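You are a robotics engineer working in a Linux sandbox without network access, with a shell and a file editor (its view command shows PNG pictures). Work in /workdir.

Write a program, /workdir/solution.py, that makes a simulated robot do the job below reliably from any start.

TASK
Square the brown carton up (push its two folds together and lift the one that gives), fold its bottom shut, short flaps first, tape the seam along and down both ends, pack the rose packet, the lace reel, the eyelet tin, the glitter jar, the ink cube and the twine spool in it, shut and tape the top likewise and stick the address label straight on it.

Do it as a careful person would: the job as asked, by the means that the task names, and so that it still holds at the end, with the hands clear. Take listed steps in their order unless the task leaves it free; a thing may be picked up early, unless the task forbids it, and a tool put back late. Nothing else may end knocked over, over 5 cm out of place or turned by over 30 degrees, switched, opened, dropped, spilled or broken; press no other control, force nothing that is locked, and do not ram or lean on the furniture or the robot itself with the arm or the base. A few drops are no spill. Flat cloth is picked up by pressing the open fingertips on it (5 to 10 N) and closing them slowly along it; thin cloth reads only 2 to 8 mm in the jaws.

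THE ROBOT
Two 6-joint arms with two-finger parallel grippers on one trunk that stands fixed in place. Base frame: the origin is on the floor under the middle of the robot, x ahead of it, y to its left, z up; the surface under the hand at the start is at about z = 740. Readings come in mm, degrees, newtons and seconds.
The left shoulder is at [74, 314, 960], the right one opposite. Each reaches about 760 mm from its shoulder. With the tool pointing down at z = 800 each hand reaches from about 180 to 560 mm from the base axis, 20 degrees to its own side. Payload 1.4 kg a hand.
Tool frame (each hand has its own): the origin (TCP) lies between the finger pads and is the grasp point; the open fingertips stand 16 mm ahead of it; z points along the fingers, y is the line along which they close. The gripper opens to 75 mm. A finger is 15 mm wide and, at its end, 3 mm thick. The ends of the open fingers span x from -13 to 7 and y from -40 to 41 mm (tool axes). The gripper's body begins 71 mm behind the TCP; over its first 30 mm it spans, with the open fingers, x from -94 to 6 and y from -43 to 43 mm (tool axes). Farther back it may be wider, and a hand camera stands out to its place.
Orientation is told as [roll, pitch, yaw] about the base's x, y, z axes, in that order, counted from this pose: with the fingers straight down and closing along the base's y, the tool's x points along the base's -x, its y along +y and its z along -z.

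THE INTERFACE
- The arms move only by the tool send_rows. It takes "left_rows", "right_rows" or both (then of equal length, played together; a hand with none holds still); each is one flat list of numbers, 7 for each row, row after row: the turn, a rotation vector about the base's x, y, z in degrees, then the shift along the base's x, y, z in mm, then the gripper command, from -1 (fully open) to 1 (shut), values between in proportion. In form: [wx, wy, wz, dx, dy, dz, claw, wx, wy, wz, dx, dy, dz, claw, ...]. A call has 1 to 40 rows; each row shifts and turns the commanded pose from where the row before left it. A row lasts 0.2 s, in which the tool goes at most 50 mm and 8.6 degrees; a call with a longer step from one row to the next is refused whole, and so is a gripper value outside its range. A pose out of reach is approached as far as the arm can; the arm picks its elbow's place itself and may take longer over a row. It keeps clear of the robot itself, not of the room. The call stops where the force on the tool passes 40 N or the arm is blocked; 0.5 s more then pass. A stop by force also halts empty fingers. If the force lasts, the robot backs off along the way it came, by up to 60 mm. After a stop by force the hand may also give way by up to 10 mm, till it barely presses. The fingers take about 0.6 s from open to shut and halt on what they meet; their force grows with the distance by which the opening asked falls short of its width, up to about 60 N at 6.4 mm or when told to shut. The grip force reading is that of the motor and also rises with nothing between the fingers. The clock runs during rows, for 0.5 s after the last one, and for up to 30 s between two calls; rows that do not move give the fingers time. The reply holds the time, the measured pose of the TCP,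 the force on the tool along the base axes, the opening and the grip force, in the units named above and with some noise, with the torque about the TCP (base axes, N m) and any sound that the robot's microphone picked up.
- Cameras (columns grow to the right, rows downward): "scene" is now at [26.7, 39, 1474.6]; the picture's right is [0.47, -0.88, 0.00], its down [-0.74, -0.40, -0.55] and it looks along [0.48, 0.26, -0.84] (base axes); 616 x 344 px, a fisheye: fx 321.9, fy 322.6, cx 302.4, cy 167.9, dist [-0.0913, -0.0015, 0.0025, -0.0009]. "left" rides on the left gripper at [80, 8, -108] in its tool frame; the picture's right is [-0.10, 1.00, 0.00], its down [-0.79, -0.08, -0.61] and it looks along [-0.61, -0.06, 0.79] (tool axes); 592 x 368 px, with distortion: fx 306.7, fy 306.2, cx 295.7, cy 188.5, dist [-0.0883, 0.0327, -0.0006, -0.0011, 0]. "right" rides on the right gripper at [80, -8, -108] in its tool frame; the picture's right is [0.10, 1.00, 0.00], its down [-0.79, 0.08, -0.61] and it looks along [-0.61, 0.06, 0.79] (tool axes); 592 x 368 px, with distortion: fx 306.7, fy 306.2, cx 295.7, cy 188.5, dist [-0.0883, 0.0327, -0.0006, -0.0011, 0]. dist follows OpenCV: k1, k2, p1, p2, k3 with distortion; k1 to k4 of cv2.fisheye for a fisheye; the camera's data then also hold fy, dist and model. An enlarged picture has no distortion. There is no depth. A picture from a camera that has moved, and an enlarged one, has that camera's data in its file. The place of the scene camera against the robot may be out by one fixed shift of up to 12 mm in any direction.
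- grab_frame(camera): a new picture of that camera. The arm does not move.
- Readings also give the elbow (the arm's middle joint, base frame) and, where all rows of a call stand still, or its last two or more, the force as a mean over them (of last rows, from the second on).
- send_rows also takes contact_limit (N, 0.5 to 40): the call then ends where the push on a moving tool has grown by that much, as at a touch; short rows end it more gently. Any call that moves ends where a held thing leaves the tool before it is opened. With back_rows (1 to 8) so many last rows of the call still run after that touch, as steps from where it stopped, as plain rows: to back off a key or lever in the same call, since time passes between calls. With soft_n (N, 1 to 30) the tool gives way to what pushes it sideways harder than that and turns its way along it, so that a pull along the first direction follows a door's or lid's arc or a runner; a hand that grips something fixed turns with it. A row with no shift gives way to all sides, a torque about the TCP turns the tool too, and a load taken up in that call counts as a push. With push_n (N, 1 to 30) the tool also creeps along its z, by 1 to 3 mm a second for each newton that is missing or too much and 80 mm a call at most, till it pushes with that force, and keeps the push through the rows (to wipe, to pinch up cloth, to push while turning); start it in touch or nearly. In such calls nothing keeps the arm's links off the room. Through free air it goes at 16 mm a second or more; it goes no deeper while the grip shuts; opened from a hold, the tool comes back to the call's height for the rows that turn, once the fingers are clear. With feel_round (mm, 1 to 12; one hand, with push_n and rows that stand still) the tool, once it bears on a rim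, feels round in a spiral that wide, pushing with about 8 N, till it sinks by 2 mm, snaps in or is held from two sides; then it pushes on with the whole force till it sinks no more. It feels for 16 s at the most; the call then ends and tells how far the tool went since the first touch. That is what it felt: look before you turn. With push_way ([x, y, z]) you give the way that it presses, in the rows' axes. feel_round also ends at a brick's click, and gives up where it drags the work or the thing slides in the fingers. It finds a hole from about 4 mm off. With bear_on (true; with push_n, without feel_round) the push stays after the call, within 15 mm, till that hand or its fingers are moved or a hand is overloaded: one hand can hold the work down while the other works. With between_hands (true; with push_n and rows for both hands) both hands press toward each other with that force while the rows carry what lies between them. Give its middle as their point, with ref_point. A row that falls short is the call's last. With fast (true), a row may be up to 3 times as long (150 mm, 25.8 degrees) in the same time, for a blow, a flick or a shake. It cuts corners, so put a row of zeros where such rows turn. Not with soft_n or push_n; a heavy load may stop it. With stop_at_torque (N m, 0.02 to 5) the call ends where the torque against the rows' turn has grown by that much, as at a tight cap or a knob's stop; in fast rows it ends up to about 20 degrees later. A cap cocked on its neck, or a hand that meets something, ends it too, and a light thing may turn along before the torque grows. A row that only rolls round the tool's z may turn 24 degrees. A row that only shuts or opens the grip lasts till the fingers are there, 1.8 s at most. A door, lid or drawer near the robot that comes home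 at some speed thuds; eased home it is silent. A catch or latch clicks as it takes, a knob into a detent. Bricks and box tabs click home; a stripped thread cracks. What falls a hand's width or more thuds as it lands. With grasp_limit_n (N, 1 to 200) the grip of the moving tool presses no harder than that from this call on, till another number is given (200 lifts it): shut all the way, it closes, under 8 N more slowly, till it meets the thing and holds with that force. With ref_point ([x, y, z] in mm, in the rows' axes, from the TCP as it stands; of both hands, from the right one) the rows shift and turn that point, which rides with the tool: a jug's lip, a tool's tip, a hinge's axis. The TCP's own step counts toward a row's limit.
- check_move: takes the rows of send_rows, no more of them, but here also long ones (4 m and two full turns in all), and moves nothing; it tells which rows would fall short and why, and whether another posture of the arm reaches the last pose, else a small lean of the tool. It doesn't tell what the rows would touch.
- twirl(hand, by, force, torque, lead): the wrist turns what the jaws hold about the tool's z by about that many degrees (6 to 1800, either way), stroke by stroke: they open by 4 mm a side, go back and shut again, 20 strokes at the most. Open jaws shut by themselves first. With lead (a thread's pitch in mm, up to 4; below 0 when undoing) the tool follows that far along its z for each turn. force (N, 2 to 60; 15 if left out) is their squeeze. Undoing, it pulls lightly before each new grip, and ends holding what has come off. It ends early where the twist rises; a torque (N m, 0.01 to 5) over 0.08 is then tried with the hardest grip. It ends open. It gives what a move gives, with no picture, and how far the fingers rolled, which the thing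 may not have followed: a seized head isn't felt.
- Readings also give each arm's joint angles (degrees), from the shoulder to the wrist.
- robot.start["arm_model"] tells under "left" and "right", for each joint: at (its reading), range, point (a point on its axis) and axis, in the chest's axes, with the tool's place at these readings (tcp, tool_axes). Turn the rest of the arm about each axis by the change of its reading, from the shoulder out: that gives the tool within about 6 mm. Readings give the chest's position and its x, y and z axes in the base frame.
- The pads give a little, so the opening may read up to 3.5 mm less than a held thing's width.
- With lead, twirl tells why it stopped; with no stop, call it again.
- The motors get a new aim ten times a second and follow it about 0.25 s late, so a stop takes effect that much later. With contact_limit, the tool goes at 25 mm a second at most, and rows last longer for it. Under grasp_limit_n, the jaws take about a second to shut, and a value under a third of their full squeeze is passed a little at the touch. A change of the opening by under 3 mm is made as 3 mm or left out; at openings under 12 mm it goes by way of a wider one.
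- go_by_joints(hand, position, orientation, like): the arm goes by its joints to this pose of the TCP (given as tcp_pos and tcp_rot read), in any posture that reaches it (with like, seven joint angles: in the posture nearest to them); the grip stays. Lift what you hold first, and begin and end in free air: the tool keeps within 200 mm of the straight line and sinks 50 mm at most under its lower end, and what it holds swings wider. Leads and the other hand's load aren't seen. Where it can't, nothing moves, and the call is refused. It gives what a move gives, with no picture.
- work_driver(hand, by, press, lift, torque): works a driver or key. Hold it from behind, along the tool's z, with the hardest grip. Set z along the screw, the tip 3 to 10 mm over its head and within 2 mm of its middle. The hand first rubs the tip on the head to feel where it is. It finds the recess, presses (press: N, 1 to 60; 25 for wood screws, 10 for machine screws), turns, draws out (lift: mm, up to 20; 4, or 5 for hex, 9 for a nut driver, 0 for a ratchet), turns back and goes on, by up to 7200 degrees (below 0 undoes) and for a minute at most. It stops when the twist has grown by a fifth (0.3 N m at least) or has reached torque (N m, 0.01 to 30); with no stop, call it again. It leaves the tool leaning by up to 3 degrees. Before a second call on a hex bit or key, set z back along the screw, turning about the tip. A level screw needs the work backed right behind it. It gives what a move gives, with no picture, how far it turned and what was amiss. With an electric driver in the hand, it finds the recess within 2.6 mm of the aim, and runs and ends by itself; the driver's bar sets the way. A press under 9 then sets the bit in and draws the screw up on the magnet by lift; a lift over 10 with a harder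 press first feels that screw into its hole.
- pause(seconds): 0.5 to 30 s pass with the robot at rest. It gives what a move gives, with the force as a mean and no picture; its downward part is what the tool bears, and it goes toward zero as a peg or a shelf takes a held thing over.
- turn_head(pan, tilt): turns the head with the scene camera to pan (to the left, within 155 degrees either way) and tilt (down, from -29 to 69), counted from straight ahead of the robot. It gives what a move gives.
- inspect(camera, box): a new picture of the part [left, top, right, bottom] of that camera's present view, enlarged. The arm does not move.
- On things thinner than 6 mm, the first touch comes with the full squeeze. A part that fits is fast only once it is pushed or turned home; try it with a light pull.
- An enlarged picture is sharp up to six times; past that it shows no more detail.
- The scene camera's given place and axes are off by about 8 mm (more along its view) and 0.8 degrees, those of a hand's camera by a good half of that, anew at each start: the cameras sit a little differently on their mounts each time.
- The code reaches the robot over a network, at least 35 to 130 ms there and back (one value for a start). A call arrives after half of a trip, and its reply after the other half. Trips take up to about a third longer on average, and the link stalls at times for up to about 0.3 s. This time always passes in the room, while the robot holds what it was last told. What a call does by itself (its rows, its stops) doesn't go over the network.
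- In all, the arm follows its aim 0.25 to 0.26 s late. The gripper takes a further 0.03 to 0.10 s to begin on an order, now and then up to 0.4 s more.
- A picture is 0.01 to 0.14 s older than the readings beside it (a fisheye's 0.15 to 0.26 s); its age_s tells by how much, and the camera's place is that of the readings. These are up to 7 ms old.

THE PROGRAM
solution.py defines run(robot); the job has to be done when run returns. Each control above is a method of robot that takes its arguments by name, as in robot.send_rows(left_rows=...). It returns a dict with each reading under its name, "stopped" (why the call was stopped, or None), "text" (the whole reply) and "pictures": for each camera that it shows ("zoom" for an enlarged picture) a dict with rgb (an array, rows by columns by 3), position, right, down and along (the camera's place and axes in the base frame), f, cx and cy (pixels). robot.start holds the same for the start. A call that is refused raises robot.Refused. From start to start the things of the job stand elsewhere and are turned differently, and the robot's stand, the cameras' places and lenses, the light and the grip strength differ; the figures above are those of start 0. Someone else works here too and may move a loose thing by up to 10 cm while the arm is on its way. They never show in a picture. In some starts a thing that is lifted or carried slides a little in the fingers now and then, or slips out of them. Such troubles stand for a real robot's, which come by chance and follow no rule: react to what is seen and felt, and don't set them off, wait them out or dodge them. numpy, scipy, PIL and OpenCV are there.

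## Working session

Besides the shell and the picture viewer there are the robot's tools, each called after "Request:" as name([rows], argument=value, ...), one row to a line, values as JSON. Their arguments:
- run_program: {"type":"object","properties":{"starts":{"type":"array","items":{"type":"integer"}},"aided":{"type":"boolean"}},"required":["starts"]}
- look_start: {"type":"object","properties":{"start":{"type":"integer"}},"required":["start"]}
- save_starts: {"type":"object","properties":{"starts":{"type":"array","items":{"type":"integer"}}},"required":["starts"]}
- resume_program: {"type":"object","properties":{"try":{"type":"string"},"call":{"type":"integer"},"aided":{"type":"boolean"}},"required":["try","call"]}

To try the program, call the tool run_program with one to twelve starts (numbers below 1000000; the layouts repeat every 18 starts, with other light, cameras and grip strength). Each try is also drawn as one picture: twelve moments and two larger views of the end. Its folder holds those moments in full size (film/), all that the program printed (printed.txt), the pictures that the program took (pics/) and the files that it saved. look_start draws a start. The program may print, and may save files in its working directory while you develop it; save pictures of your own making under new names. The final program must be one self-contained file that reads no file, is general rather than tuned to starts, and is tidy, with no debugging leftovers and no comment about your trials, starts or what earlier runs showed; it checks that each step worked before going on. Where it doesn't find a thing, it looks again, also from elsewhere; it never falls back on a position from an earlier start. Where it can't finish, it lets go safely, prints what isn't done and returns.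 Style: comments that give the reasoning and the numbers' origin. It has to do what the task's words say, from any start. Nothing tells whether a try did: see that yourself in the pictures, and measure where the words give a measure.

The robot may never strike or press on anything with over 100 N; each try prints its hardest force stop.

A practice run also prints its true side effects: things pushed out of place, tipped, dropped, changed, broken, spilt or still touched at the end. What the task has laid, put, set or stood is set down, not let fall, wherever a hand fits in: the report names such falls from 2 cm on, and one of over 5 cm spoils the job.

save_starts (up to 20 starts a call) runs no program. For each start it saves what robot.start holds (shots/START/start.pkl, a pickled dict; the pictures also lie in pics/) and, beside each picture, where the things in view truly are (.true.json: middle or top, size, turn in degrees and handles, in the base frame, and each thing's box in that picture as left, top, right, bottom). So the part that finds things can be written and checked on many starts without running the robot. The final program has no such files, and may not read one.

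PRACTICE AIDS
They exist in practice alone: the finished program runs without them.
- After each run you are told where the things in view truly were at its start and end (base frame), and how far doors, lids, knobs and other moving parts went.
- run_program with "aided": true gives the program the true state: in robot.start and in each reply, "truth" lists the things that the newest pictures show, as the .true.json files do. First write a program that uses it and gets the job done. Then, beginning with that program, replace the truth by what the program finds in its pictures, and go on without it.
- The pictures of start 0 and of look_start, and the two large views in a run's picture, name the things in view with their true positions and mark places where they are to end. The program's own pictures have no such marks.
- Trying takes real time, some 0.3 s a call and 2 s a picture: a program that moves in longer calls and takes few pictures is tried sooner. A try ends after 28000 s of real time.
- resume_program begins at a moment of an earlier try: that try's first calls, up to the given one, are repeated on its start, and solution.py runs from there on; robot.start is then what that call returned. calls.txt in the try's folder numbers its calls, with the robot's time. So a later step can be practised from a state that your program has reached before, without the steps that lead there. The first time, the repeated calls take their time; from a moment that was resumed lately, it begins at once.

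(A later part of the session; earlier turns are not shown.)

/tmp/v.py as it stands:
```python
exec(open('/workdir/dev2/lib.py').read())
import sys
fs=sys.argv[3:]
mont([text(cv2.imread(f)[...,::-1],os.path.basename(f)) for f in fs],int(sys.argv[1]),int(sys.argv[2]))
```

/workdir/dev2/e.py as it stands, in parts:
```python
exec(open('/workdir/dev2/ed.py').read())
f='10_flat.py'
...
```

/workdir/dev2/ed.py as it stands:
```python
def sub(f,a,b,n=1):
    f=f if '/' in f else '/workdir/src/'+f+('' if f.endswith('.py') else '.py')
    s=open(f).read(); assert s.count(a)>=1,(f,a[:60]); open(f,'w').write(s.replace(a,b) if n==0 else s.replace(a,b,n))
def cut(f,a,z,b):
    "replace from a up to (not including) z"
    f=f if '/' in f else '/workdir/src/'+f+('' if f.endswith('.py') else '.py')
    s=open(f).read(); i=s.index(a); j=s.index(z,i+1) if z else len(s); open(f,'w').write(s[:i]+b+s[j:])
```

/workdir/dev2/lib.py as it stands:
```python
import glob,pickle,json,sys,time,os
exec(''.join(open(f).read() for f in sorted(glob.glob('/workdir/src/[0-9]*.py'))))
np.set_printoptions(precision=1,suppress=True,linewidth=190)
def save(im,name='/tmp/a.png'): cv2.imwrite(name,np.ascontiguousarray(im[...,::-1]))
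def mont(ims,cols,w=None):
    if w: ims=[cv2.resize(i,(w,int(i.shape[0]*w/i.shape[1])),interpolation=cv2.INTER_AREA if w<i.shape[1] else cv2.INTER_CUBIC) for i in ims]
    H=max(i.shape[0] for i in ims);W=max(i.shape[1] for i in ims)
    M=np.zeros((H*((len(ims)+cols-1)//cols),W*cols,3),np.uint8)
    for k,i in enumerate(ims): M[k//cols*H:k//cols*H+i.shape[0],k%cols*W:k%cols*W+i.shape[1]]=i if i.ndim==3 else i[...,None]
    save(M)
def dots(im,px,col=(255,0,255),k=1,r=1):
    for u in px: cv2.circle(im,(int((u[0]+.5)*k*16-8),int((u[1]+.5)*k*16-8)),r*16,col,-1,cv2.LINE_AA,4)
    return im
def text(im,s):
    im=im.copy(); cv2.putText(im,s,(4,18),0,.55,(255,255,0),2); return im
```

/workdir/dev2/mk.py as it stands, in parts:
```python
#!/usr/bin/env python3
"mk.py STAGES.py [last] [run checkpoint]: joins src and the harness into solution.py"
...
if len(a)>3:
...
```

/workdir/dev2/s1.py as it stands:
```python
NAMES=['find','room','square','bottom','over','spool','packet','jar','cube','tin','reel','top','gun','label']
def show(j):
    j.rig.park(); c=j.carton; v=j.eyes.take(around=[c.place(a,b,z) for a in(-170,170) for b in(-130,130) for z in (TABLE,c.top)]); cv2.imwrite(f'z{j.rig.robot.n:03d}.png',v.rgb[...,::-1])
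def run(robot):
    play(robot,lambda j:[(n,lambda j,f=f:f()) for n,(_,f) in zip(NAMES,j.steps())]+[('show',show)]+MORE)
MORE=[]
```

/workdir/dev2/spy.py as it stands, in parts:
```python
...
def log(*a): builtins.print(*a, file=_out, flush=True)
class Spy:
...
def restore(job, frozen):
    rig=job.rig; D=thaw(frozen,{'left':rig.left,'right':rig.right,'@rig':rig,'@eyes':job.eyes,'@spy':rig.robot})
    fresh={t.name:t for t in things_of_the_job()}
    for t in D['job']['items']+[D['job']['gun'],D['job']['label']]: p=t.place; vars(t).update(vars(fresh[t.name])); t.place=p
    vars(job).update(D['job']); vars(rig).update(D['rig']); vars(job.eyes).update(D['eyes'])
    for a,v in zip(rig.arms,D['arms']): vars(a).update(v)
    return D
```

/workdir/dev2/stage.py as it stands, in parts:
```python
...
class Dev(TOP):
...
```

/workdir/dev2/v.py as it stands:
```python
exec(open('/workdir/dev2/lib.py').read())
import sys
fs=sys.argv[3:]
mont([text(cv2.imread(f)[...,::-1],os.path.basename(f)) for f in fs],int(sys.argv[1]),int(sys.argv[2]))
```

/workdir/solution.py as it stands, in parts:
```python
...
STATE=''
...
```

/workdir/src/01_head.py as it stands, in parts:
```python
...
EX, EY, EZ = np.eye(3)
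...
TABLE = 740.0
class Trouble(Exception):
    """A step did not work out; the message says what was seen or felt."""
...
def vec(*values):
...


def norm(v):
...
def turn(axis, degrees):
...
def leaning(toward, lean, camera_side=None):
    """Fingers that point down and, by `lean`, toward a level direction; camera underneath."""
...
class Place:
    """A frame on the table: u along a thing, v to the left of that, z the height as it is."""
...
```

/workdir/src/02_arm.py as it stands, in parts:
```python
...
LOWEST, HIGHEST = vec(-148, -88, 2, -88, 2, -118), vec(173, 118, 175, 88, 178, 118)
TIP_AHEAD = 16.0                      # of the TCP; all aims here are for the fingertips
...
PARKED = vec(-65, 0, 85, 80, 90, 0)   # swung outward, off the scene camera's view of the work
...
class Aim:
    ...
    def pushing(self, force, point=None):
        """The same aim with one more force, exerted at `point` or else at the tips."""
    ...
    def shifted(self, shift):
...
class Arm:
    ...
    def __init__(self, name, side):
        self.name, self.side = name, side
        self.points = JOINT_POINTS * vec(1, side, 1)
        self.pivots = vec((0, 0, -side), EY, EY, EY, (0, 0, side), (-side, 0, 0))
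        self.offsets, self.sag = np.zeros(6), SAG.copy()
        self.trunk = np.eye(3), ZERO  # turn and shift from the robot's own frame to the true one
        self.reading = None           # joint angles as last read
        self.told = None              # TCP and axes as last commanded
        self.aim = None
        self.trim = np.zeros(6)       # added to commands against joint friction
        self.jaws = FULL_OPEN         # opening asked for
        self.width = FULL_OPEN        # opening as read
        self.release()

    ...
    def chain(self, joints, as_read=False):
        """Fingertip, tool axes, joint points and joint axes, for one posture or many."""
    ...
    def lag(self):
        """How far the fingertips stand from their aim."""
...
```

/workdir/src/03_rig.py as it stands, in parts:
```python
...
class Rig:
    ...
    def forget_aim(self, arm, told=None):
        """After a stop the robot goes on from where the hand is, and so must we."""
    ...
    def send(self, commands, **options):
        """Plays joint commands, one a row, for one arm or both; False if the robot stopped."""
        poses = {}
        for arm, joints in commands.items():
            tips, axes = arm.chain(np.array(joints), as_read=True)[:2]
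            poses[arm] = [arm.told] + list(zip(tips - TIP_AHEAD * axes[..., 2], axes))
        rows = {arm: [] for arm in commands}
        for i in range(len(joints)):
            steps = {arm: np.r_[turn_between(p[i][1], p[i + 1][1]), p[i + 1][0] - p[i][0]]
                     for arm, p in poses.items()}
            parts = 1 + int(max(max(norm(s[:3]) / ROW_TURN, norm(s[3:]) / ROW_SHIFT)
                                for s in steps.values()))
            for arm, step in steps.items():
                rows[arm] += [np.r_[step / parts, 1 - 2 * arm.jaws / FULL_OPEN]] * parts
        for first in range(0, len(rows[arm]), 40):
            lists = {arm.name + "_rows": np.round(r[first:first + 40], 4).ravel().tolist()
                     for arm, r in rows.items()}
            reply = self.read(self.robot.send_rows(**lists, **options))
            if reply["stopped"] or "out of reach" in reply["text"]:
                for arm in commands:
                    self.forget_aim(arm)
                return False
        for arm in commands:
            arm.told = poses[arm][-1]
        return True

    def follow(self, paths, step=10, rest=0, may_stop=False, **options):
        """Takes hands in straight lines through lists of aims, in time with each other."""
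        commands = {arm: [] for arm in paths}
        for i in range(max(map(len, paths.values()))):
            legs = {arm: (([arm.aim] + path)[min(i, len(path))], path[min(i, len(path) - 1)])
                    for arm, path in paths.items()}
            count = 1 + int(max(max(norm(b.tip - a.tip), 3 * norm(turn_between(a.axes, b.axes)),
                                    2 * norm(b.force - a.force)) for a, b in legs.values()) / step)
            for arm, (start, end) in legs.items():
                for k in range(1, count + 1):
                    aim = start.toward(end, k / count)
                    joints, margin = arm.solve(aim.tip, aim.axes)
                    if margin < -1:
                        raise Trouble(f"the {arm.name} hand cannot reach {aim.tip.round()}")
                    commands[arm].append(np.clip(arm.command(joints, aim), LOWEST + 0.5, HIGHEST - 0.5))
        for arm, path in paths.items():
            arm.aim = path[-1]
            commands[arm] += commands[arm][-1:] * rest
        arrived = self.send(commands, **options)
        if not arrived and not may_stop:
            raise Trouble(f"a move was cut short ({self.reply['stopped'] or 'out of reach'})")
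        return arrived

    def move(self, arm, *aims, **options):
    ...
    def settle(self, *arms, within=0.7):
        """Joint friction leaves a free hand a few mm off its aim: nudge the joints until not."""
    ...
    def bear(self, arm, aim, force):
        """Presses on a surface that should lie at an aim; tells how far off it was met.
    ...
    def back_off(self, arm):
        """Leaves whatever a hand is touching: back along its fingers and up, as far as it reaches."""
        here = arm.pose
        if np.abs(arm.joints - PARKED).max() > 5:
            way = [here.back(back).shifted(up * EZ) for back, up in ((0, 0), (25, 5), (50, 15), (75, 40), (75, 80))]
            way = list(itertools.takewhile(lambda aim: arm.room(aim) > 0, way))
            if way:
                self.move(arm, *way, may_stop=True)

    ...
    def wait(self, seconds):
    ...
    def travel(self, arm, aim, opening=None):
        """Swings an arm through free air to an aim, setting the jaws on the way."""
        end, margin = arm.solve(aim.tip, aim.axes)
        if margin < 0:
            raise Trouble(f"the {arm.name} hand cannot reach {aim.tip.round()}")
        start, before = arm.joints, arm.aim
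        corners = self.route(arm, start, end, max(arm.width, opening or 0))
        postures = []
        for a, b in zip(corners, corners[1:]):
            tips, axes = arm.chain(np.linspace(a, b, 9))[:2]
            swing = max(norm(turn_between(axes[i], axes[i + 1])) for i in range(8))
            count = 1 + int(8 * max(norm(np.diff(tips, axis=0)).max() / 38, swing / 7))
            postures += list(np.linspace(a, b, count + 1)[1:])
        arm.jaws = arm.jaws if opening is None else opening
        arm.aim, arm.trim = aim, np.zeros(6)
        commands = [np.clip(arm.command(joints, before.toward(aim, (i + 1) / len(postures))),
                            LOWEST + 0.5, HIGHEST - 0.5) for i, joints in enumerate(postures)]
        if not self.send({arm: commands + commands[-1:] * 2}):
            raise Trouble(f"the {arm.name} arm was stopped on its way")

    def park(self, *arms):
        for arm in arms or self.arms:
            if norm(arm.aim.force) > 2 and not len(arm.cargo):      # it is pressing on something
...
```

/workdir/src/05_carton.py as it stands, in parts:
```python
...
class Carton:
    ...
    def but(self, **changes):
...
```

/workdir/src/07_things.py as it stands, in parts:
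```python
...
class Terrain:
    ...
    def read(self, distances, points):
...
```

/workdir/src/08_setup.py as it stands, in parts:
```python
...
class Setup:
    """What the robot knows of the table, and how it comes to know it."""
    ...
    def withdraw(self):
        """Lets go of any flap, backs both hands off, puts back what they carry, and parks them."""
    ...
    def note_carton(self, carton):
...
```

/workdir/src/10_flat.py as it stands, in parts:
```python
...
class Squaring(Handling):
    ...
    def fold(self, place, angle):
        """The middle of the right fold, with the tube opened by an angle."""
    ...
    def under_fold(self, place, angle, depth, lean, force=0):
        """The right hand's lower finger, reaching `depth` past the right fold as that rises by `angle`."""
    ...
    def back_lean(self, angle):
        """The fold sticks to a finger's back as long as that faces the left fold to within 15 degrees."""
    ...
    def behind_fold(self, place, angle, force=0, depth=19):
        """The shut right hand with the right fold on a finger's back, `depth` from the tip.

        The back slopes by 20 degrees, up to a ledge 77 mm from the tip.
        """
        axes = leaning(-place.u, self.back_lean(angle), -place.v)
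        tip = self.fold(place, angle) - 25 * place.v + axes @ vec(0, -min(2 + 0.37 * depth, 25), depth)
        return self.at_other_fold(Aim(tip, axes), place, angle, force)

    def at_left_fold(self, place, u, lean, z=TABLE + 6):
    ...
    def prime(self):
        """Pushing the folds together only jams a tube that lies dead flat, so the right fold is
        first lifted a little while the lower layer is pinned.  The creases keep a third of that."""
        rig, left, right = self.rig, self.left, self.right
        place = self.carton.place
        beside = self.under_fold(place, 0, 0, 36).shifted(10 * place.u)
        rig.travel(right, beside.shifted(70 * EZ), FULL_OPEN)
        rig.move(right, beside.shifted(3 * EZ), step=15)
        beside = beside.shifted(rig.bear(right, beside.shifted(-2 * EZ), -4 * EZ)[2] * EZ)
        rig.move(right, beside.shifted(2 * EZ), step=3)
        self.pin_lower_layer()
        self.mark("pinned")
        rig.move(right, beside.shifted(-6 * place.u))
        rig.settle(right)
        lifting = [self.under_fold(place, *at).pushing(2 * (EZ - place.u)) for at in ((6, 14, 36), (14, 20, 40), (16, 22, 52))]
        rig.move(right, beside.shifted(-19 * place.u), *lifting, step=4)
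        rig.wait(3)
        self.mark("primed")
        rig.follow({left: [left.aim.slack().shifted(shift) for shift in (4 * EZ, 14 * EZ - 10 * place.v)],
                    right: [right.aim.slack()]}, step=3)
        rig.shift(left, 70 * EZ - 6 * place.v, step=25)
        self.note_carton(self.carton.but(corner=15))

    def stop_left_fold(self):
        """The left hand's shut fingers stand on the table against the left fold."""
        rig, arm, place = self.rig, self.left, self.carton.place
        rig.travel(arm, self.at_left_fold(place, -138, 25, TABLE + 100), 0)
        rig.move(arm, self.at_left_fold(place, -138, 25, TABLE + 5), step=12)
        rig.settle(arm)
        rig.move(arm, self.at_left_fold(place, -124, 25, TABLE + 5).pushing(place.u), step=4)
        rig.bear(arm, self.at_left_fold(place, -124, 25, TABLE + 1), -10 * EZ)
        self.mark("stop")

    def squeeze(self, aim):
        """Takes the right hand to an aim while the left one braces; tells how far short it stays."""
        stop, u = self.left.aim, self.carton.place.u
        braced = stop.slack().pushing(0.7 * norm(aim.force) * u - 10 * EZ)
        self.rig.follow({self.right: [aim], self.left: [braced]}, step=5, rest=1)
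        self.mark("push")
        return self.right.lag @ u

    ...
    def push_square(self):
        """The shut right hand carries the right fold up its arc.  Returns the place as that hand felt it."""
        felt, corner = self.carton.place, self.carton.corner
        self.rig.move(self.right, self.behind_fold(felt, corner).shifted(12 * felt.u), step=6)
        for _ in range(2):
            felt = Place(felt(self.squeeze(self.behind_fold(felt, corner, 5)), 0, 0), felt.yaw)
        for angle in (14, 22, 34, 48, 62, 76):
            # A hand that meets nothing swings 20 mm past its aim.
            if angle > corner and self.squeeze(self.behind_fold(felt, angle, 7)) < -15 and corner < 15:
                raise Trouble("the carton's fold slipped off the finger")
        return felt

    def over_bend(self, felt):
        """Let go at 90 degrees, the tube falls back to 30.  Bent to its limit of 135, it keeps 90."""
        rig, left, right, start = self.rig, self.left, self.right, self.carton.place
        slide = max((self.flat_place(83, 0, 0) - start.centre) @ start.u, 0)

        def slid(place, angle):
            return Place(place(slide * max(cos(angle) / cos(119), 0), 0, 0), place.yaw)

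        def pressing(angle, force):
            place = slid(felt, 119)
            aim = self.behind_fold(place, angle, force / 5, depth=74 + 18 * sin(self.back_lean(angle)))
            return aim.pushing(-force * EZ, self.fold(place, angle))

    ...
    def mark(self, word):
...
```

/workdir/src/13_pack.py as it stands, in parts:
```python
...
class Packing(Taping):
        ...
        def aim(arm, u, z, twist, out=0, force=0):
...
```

```bash
cd /workdir; python3 - <<'E'
exec(open('/workdir/dev2/ed.py').read())
sub('02_arm','''        self.told = None              # TCP and axes as last commanded
''','''        self.told = None              # TCP and axes as last commanded
        self.in_step = True           # with the robot, which a stop leaves with a command of its own
''')
sub('03_rig','''                for arm in commands:
                    self.forget_aim(arm)
                return False
''','''                for arm in self.arms:                           # a stop resets the idle arm's command too
                    arm.in_step = False
                    if reply["stopped"] or arm in commands:
                        self.forget_aim(arm)
                return False
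''')
sub('03_rig','''    def follow(self''','''    def restate(self, arm, joints):
        """Rows are relative; this tells the robot outright where a hand in free air is to be."""
        tip, axes = arm.chain(joints, as_read=True)[:2]
        point, turned = tip - TIP_AHEAD * axes[:, 2], Rotation.from_matrix(axes * vec(-1, 1, -1))
        with contextlib.suppress(self.robot.Refused):
            self.read(self.robot.go_by_joints(hand=arm.name, position=point.tolist(), like=np.insert(joints, 2, 0).tolist(),
                                              orientation=turned.as_euler("xyz", degrees=True).tolist()))
            arm.told, arm.in_step = (point, axes), True

    def follow(self''')
sub('03_rig','''        here = arm.pose
        if np.abs(arm.joints - PARKED).max() > 5:
''','''        if min((arm.reading - LOWEST).min(), (HIGHEST - arm.reading).min()) < 1:      # no row leads off a joint's stop
            self.restate(arm, np.clip(arm.reading, LOWEST + 4, HIGHEST - 4))
            self.forget_aim(arm, arm.told)
        here = arm.pose
        if np.abs(arm.joints - PARKED).max() > 5:
''')
sub('03_rig','''            raise Trouble(f"the {arm.name} arm was stopped on its way")
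''','''            raise Trouble(f"the {arm.name} arm was stopped on its way")
        if not arm.in_step:
            self.restate(arm, commands[-1])
''')
sub('10_flat','''        rig.move(right, beside.shifted(-6 * place.u))
        rig.settle(right)
        lifting = [self.under_fold(place, *at).pushing(2 * (EZ - place.u)) for at in ((6, 14, 36), (14, 20, 40), (16, 22, 52))]
        rig.move(right, beside.shifted(-19 * place.u), *lifting, step=4)
        rig.wait(3)
''','''        lifting = [self.under_fold(place, *at).pushing(2 * (EZ - place.u)) for at in ((6, 14, 36), (14, 20, 40), (16, 22, 52))]
        for low in [beside.shifted(-lower * EZ) for lower in (1, 2, 3)]:
            rig.move(right, low.shifted(-6 * place.u))
            rig.settle(right)
            rig.move(right, low.shifted(-19 * place.u), *lifting, step=4, rest=1)
            self.mark("lifted")
            if norm(right.lag[1:]) < 7:                         # about 4 under the fold, 12 butting against it
                break
            rig.move(right, *lifting[1::-1], beside.shifted(-12 * place.u), beside.shifted(2 * EZ), step=4)
        else:
            raise Trouble("the finger does not get under the carton's fold")
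        rig.wait(3)
''')
sub('10_flat','''        axes = leaning(-place.u, self.back_lean(angle), -place.v)
''','''        stretch = norm((self.flat_place.centre - self.right.points[0])[:2])        # far off, the wrist needs a slant
        axes = turn(place.u, np.interp(stretch, (490, 540), (0, 6))) @ leaning(-place.u, self.back_lean(angle), -place.v)
''')
sub('10_flat','''            # A hand that meets nothing swings 20 mm past its aim.
            if angle > corner and self.squeeze(self.behind_fold(felt, angle, 7)) < -15 and corner < 15:
                raise Trouble("the carton's fold slipped off the finger")
''','''            # The hand keeps within 10 mm of its aim; one that meets nothing swings 20 mm past it.
            short = self.squeeze(self.behind_fold(felt, angle, 7)) if angle > corner else 0
            if short > 17 or (short < -15 and corner < 15):
                raise Trouble("the carton's fold does not follow the finger")
''')
sub('10_flat','''        slide = max((self.flat_place(83, 0, 0) - start.centre) @ start.u, 0)
''','''        slide = max(start.centre[1] - min(self.flat_place.centre[1] - 83, -35), 0)
''')
E
cat > dev2/t1.py <<'E'
def run(robot):
    spy=Spy(robot); job=Dev(spy); import zlib; D=restore(job,pickle.loads(zlib.decompress(base64.b64decode(STATE)))); rig=job.rig
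    rig.read(robot.start)
    for a in rig.arms: a.in_step=False; rig.forget_aim(a); a.jaws=0
    job.note_carton(job.carton.but(corner=70))
    VERBOSE[0]=True
    try: Setup.withdraw(job)
    except Exception: log(traceback.format_exc()[-600:])
    for a in rig.arms: log(a.name,a.reading,a.lag,a.in_step)
    job.mark('end')
E
cd dev2; sed -i "s#    vars(job).update(D\['job'\]);#    vars(job).update(D['job']);#" spy.py; ./mk.py t1.py x 092_start47 room
```

```text
resume 092_start47 call 170
```

Request:
resume_program(try="092_start47", call=235, aided=true)

```text
start 47: the program ran to its end; ended at 463 s after 6 calls; force stops 0; side effects: none; picture: runs/093_start47/film.png
truly, at the start (base frame, mm): brown carton middle [443.0, 57.0, 742.0], turned -103.0 degrees; rose packet middle [652.0, 161.0, 757.0], turned 89.0 degrees; brown carton inside top [399.0, 66.0, 828.0], turned -103.0 degrees; lace reel middle [484.0, 319.0, 753.0], turned 60.0 degrees; eyelet tin middle [329.0, 282.0, 753.0], turned -167.0 degrees; glitter jar middle [486.0, 235.0, 759.0], turned 110.0 degrees; ink cube middle [664.0, 12.0, 752.0], turned 163.0 degrees; twine spool middle [613.0, 270.0, 759.0], turned -22.0 degrees; address label middle [748.0, -164.0, 815.0], turned -88.0 degrees; brown carton back bottom flap middle [314.0, -89.0, 752.0], turned to 0.0 degrees (shut 90.0, open 0.0); brown carton back wall middle [406.0, -109.0, 752.0], turned to 178.0 degrees (shut 90.0, open 0.0); brown carton left bottom flap middle [363.0, 110.0, 749.0], turned to 0.0 degrees (shut 90.0, open 0.0); brown carton front bottom flap middle [351.0, 77.0, 742.0], turned to 0.0 degrees (shut 90.0, open 0.0); brown carton back top flap middle [498.0, -130.0, 752.0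], turned to 0.0 degrees (shut 90.0, open 0.0); brown carton left wall middle [450.0, 91.0, 749.0], turned to 2.0 degrees (shut 90.0, open 0.0); brown carton front top flap middle [534.0, 36.0, 742.0], turned to 0.0 degrees (shut 90.0, open 0.0)
truly, at the end (base frame, mm): brown carton middle [440.0, 150.0, 742.0], turned -89.0 degrees; rose packet middle [373.0, 408.0, 757.0], turned -134.0 degrees; brown carton inside top [396.0, 150.0, 828.0], turned -89.0 degrees; lace reel middle [551.0, 362.0, 753.0], turned 4.0 degrees; eyelet tin middle [328.0, 295.0, 753.0], turned -173.0 degrees; glitter jar middle [314.0, 465.0, 759.0], turned 152.0 degrees; ink cube middle [468.0, 413.0, 752.0], turned -166.0 degrees; twine spool middle [613.0, 270.0, 759.0], turned -22.0 degrees; address label middle [748.0, -164.0, 815.0], turned -88.0 degrees; second stapler arm middle [467.0, 485.0, 781.0], turned to -0.0 degrees (shut 0.0, open 9.0); parcel tape roll middle [485.0, -590.0, 764.0], turned -90.0 degrees; stapler middle [465.0, 485.0, 756.0], turned -5.0 degrees
truly, parts that move: brown carton back bottom flap turns from 90 (shut) to 0 (open) degrees: 0 at the start, 0 to 0.5 on the way, 0.5 at the end; brown carton back wall turns from 90 (shut) to 0 (open) degrees: 178 at the start, 100.1 to 178 on the way, 102.2 at the end; brown carton left bottom flap turns from 90 (shut) to 0 (open) degrees: 0 at the start, -0.9 to 0 on the way, -0.8 at the end; brown carton front bottom flap turns from 90 (shut) to 0 (open) degrees: 0 at the start, 0 to 1.3 on the way, 1.1 at the end; brown carton back top flap turns from 90 (shut) to 0 (open) degrees: 0 at the start, 0 to 0.1 on the way, 0.1 at the end; brown carton left wall turns from 90 (shut) to 0 (open) degrees: 2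 at the start, 2 to 79.9 on the way, 77.8 at the end; brown carton front top flap turns from 90 (shut) to 0 (open) degrees: 0 at the start, 0 to 0.1 on the way, 0 at the end; second stapler arm turns from 0 (shut) to 9 (open) degrees: -0 at the start, -0 to -0 on the way, -0 at the end
```

```bash
cd /workdir; cut -c1-220 runs/093_start47/out.txt; tail -8 runs/093_start47/calls.txt; python3 dev2/v.py 1 900 runs/093_start47/m*end.png
```

```text
   ! stopped 0 stopped in row 5 (right hand): the arm was blocked (hand on something outside); the commanded pose i
    f 2 l [423.6 269.9 881.2] F[0. 0. 0.] lag[-0.6 -4.1 -2.1] read[ 0. -1. -2.] w0.0
left [-63.9  -0.4  84.5  78.6  90.9  -0.8] [0.4 0.4 0.2] True
right [-66.3   0.3  84.2  81.3  89.9   1.4] [-0.4 -0.   0.1] True
  @ end 6 t463 [440.0, 150.0, 742.0] -89.0 0
234 445.9 s send_rows
235 448.0 s send_rows
236 448.9 s go_by_joints
237 453.1 s send_rows
238 456.7 s send_rows
239 457.5 s go_by_joints
240 462.9 s send_rows
241 463.0 s grab_frame
```

View /tmp/a.png

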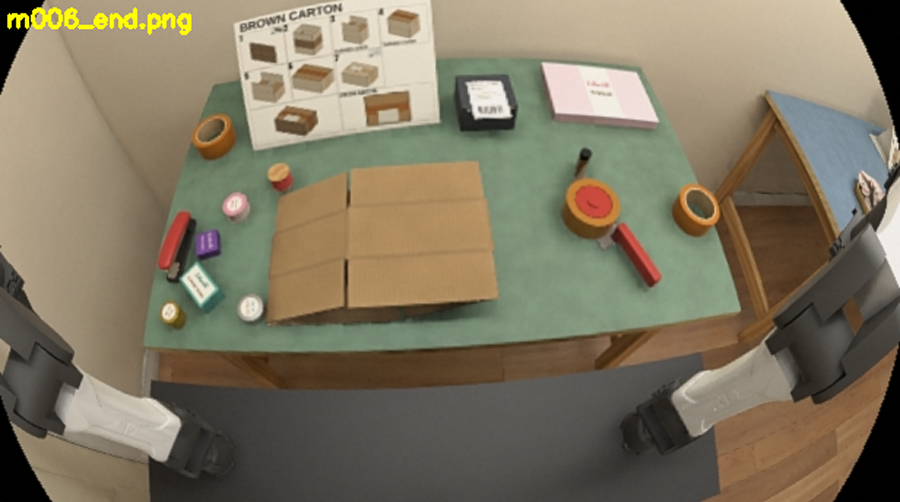

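```bash
cd /workdir; python3 - <<'E'
exec(open('/workdir/dev2/ed.py').read())
cut('10_flat','    def stop_left_fold','    def squeeze','''    def stop_left_fold(self):
        """The left hand's shut fingers stand on the table against the left fold."""
        rig, arm, place = self.rig, self.left, self.carton.place
        rig.travel(arm, self.at_left_fold(place, -138, 25, TABLE + 100), 0)
        rig.move(arm, self.at_left_fold(place, -138, 25, TABLE + 5), step=12)
        rig.settle(arm)
        astray = place.centre[1] - self.flat_place.centre[1]
        if astray > 12:                                         # a tube that sprang back is pushed home
            place = Place(place(astray, 0, 0), place.yaw)
            self.note_carton(self.carton.but(place=place))
        rig.move(arm, self.at_left_fold(place, -124, 25, TABLE + 5).pushing(place.u), step=4)
        rig.bear(arm, self.at_left_fold(place, -124, 25, TABLE + 1), -10 * EZ)
        self.mark("stop")

''')
E
cd dev2; ./mk.py s1.py
```

```text
(no output)
```

Request:
run_program(starts=[58,47], aided=true)

```text
start 58: the program ran to its end; ended at 979 s after 467 calls; force stops 0; side effects: none; picture: runs/094_start58/film.png
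truly, at the start (base frame, mm): brown carton middle [413.0, -99.0, 742.0], turned -98.0 degrees; rose packet middle [594.0, -120.0, 757.0], turned -95.0 degrees; brown carton inside top [369.0, -94.0, 828.0], turned -98.0 degrees; lace reel middle [300.0, 111.0, 753.0], turned -5.0 degrees; eyelet tin middle [248.0, 195.0, 753.0], turned 177.0 degrees; glitter jar middle [523.0, 183.0, 759.0], turned -97.0 degrees; ink cube middle [386.0, 158.0, 752.0], turned -32.0 degrees; twine spool middle [528.0, 278.0, 759.0], turned 117.0 degrees; address label middle [626.0, -309.0, 815.0], turned -55.0 degrees; brown carton back bottom flap middle [298.0, -255.0, 752.0], turned to 0.0 degrees (shut 90.0, open 0.0); brown carton back wall middle [391.0, -268.0, 752.0], turned to 178.0 degrees (shut 90.0, open 0.0); brown carton front bottom flap middle [320.0, -87.0, 742.0], turned to 0.0 degrees (shut 90.0, open 0.0); brown carton left bottom flap middle [329.0, -53.0, 749.0], turned to 0.0 degrees (shut 90.0, open 0.0); brown carton left wall middle [418.0, -65.0, 749.0], turned to 2.0 degrees (shut 90.0, open 0.0); brown carton back top flap middle [484.0, -280.0, 752.0], turned to 0.0 degrees (shut 90.0, open 0.0); brown carton front top flap middle [506.0, -112.0, 742.0], turned to 0.0 degrees (shut 90.0, open 0.0)
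truly, at the end (base frame, mm): brown carton middle [398.0, -130.0, 876.0], turned 6.0 degrees; rose packet middle [304.0, 330.0, 757.0], turned 164.0 degrees; brown carton inside top [390.0, -44.0, 921.0], turned 6.0 degrees; lace reel middle [342.0, 235.0, 753.0], turned 21.0 degrees; eyelet tin middle [248.0, 195.0, 753.0], turned 177.0 degrees; glitter jar middle [523.0, 183.0, 759.0], turned -97.0 degrees; ink cube middle [454.0, 248.0, 752.0], turned -8.0 degrees; twine spool middle [528.0, 278.0, 759.0], turned 117.0 degrees; address label middle [626.0, -309.0, 815.0], turned -55.0 degrees; second stapler arm middle [416.0, 385.0, 781.0], turned to -0.0 degrees (shut 0.0, open 9.0); red tape gun middle [308.0, -355.0, 769.0], turned 62.0 degrees; parcel tape roll middle [435.0, -690.0, 764.0], turned -90.0 degrees; stapler middle [415.0, 385.0, 756.0], turned -5.0 degrees
truly, parts that move: brown carton back bottom flap turns from 90 (shut) to 0 (open) degrees: 0 at the start, -13.4 to 90.4 on the way, 90.4 at the end; brown carton back wall turns from 90 (shut) to 0 (open) degrees: 178 at the start, 45 to 178 on the way, 92.2 at the end; brown carton front bottom flap turns from 90 (shut) to 0 (open) degrees: 0 at the start, -0.1 to 90.4 on the way, 90.4 at the end; brown carton left bottom flap turns from 90 (shut) to 0 (open) degrees: 0 at the start, -0.1 to 157.3 on the way, 95.6 at the end; brown carton left wall turns from 90 (shut) to 0 (open) degrees: 2 at the start, 2 to 135 on the way, 87.8 at the end; brown carton back top flap turns from 90 (shut) to 0 (open) degrees: 0 at the start, 0 to 0.1 on the way, 0.1 at the end; brown carton front top flap turns from 90 (shut) to 0 (open) degrees: 0 at the start, 0 to 1.1 on the way, 0.4 at the end; second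 stapler arm turns from 0 (shut) to 9 (open) degrees: -0 at the start, -0 to -0 on the way, -0 at the end

start 47: the program ran to its end; ended at 1775 s after 906 calls; force stops 0; side effects: none; picture: runs/094_start47/film.png
truly, at the start (base frame, mm): brown carton middle [443.0, 57.0, 742.0], turned -103.0 degrees; rose packet middle [652.0, 161.0, 757.0], turned 89.0 degrees; brown carton inside top [399.0, 66.0, 828.0], turned -103.0 degrees; lace reel middle [484.0, 319.0, 753.0], turned 60.0 degrees; eyelet tin middle [329.0, 282.0, 753.0], turned -167.0 degrees; glitter jar middle [486.0, 235.0, 759.0], turned 110.0 degrees; ink cube middle [664.0, 12.0, 752.0], turned 163.0 degrees; twine spool middle [613.0, 270.0, 759.0], turned -22.0 degrees; address label middle [748.0, -164.0, 815.0], turned -88.0 degrees; brown carton back bottom flap middle [314.0, -89.0, 752.0], turned to 0.0 degrees (shut 90.0, open 0.0); brown carton back wall middle [406.0, -109.0, 752.0], turned to 178.0 degrees (shut 90.0, open 0.0); brown carton left bottom flap middle [363.0, 110.0, 749.0], turned to 0.0 degrees (shut 90.0, open 0.0); brown carton front bottom flap middle [351.0, 77.0, 742.0], turned to 0.0 degrees (shut 90.0, open 0.0); brown carton back top flap middle [498.0, -130.0, 752.0], turned to 0.0 degrees (shut 90.0, open 0.0); brown carton left wall middle [450.0, 91.0, 749.0], turned to 2.0 degrees (shut 90.0, open 0.0); brown carton front top flap middle [534.0, 36.0, 742.0], turned to 0.0 degrees (shut 90.0, open 0.0)
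truly, at the end (base frame, mm): brown carton middle [403.0, -64.0, 793.0], turned 177.0 degrees; rose packet middle [408.0, -37.0, 764.0], turned 177.0 degrees; lace reel middle [400.0, -10.0, 795.0], turned 55.0 degrees; eyelet tin middle [403.0, 55.0, 795.0], turned -165.0 degrees; glitter jar middle [390.0, 26.0, 763.0], turned 115.0 degrees; ink cube middle [438.0, 30.0, 759.0], turned 88.0 degrees; twine spool middle [411.0, 84.0, 762.0], turned -20.0 degrees; address label middle [405.0, -18.0, 845.0], turned -93.0 degrees; second stapler arm middle [467.0, 485.0, 781.0], turned to -0.0 degrees (shut 0.0, open 9.0); parcel tape roll middle [485.0, -590.0, 764.0], turned -90.0 degrees; stapler middle [465.0, 485.0, 756.0], turned -5.0 degrees
truly, parts that move: brown carton back bottom flap turns from 90 (shut) to 0 (open) degrees: 0 at the start, -12.9 to 90.4 on the way, 89.9 at the end; brown carton back wall turns from 90 (shut) to 0 (open) degrees: 178 at the start, 45 to 178 on the way, 92.3 at the end; brown carton left bottom flap turns from 90 (shut) to 0 (open) degrees: 0 at the start, -0.6 to 156.4 on the way, 89.7 at the end; brown carton front bottom flap turns from 90 (shut) to 0 (open) degrees: 0 at the start, -0.1 to 90.4 on the way, 89.9 at the end; brown carton back top flap turns from 90 (shut) to 0 (open) degrees: 0 at the start, -0.3 to 90.4 on the way, 90.3 at the end; brown carton left wall turns from 90 (shut) to 0 (open) degrees: 2 at the start, 2 to 127.9 on the way, 87.7 at the end; brown carton front top flap turns from 90 (shut) to 0 (open) degrees: 0 at the start, -0.1 to 90.5 on the way, 90.4 at the end; second stapler arm turns from 0 (shut) to 9 (open) degrees: -0 at the start, -0 to -0 on the way, -0 at the end
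```

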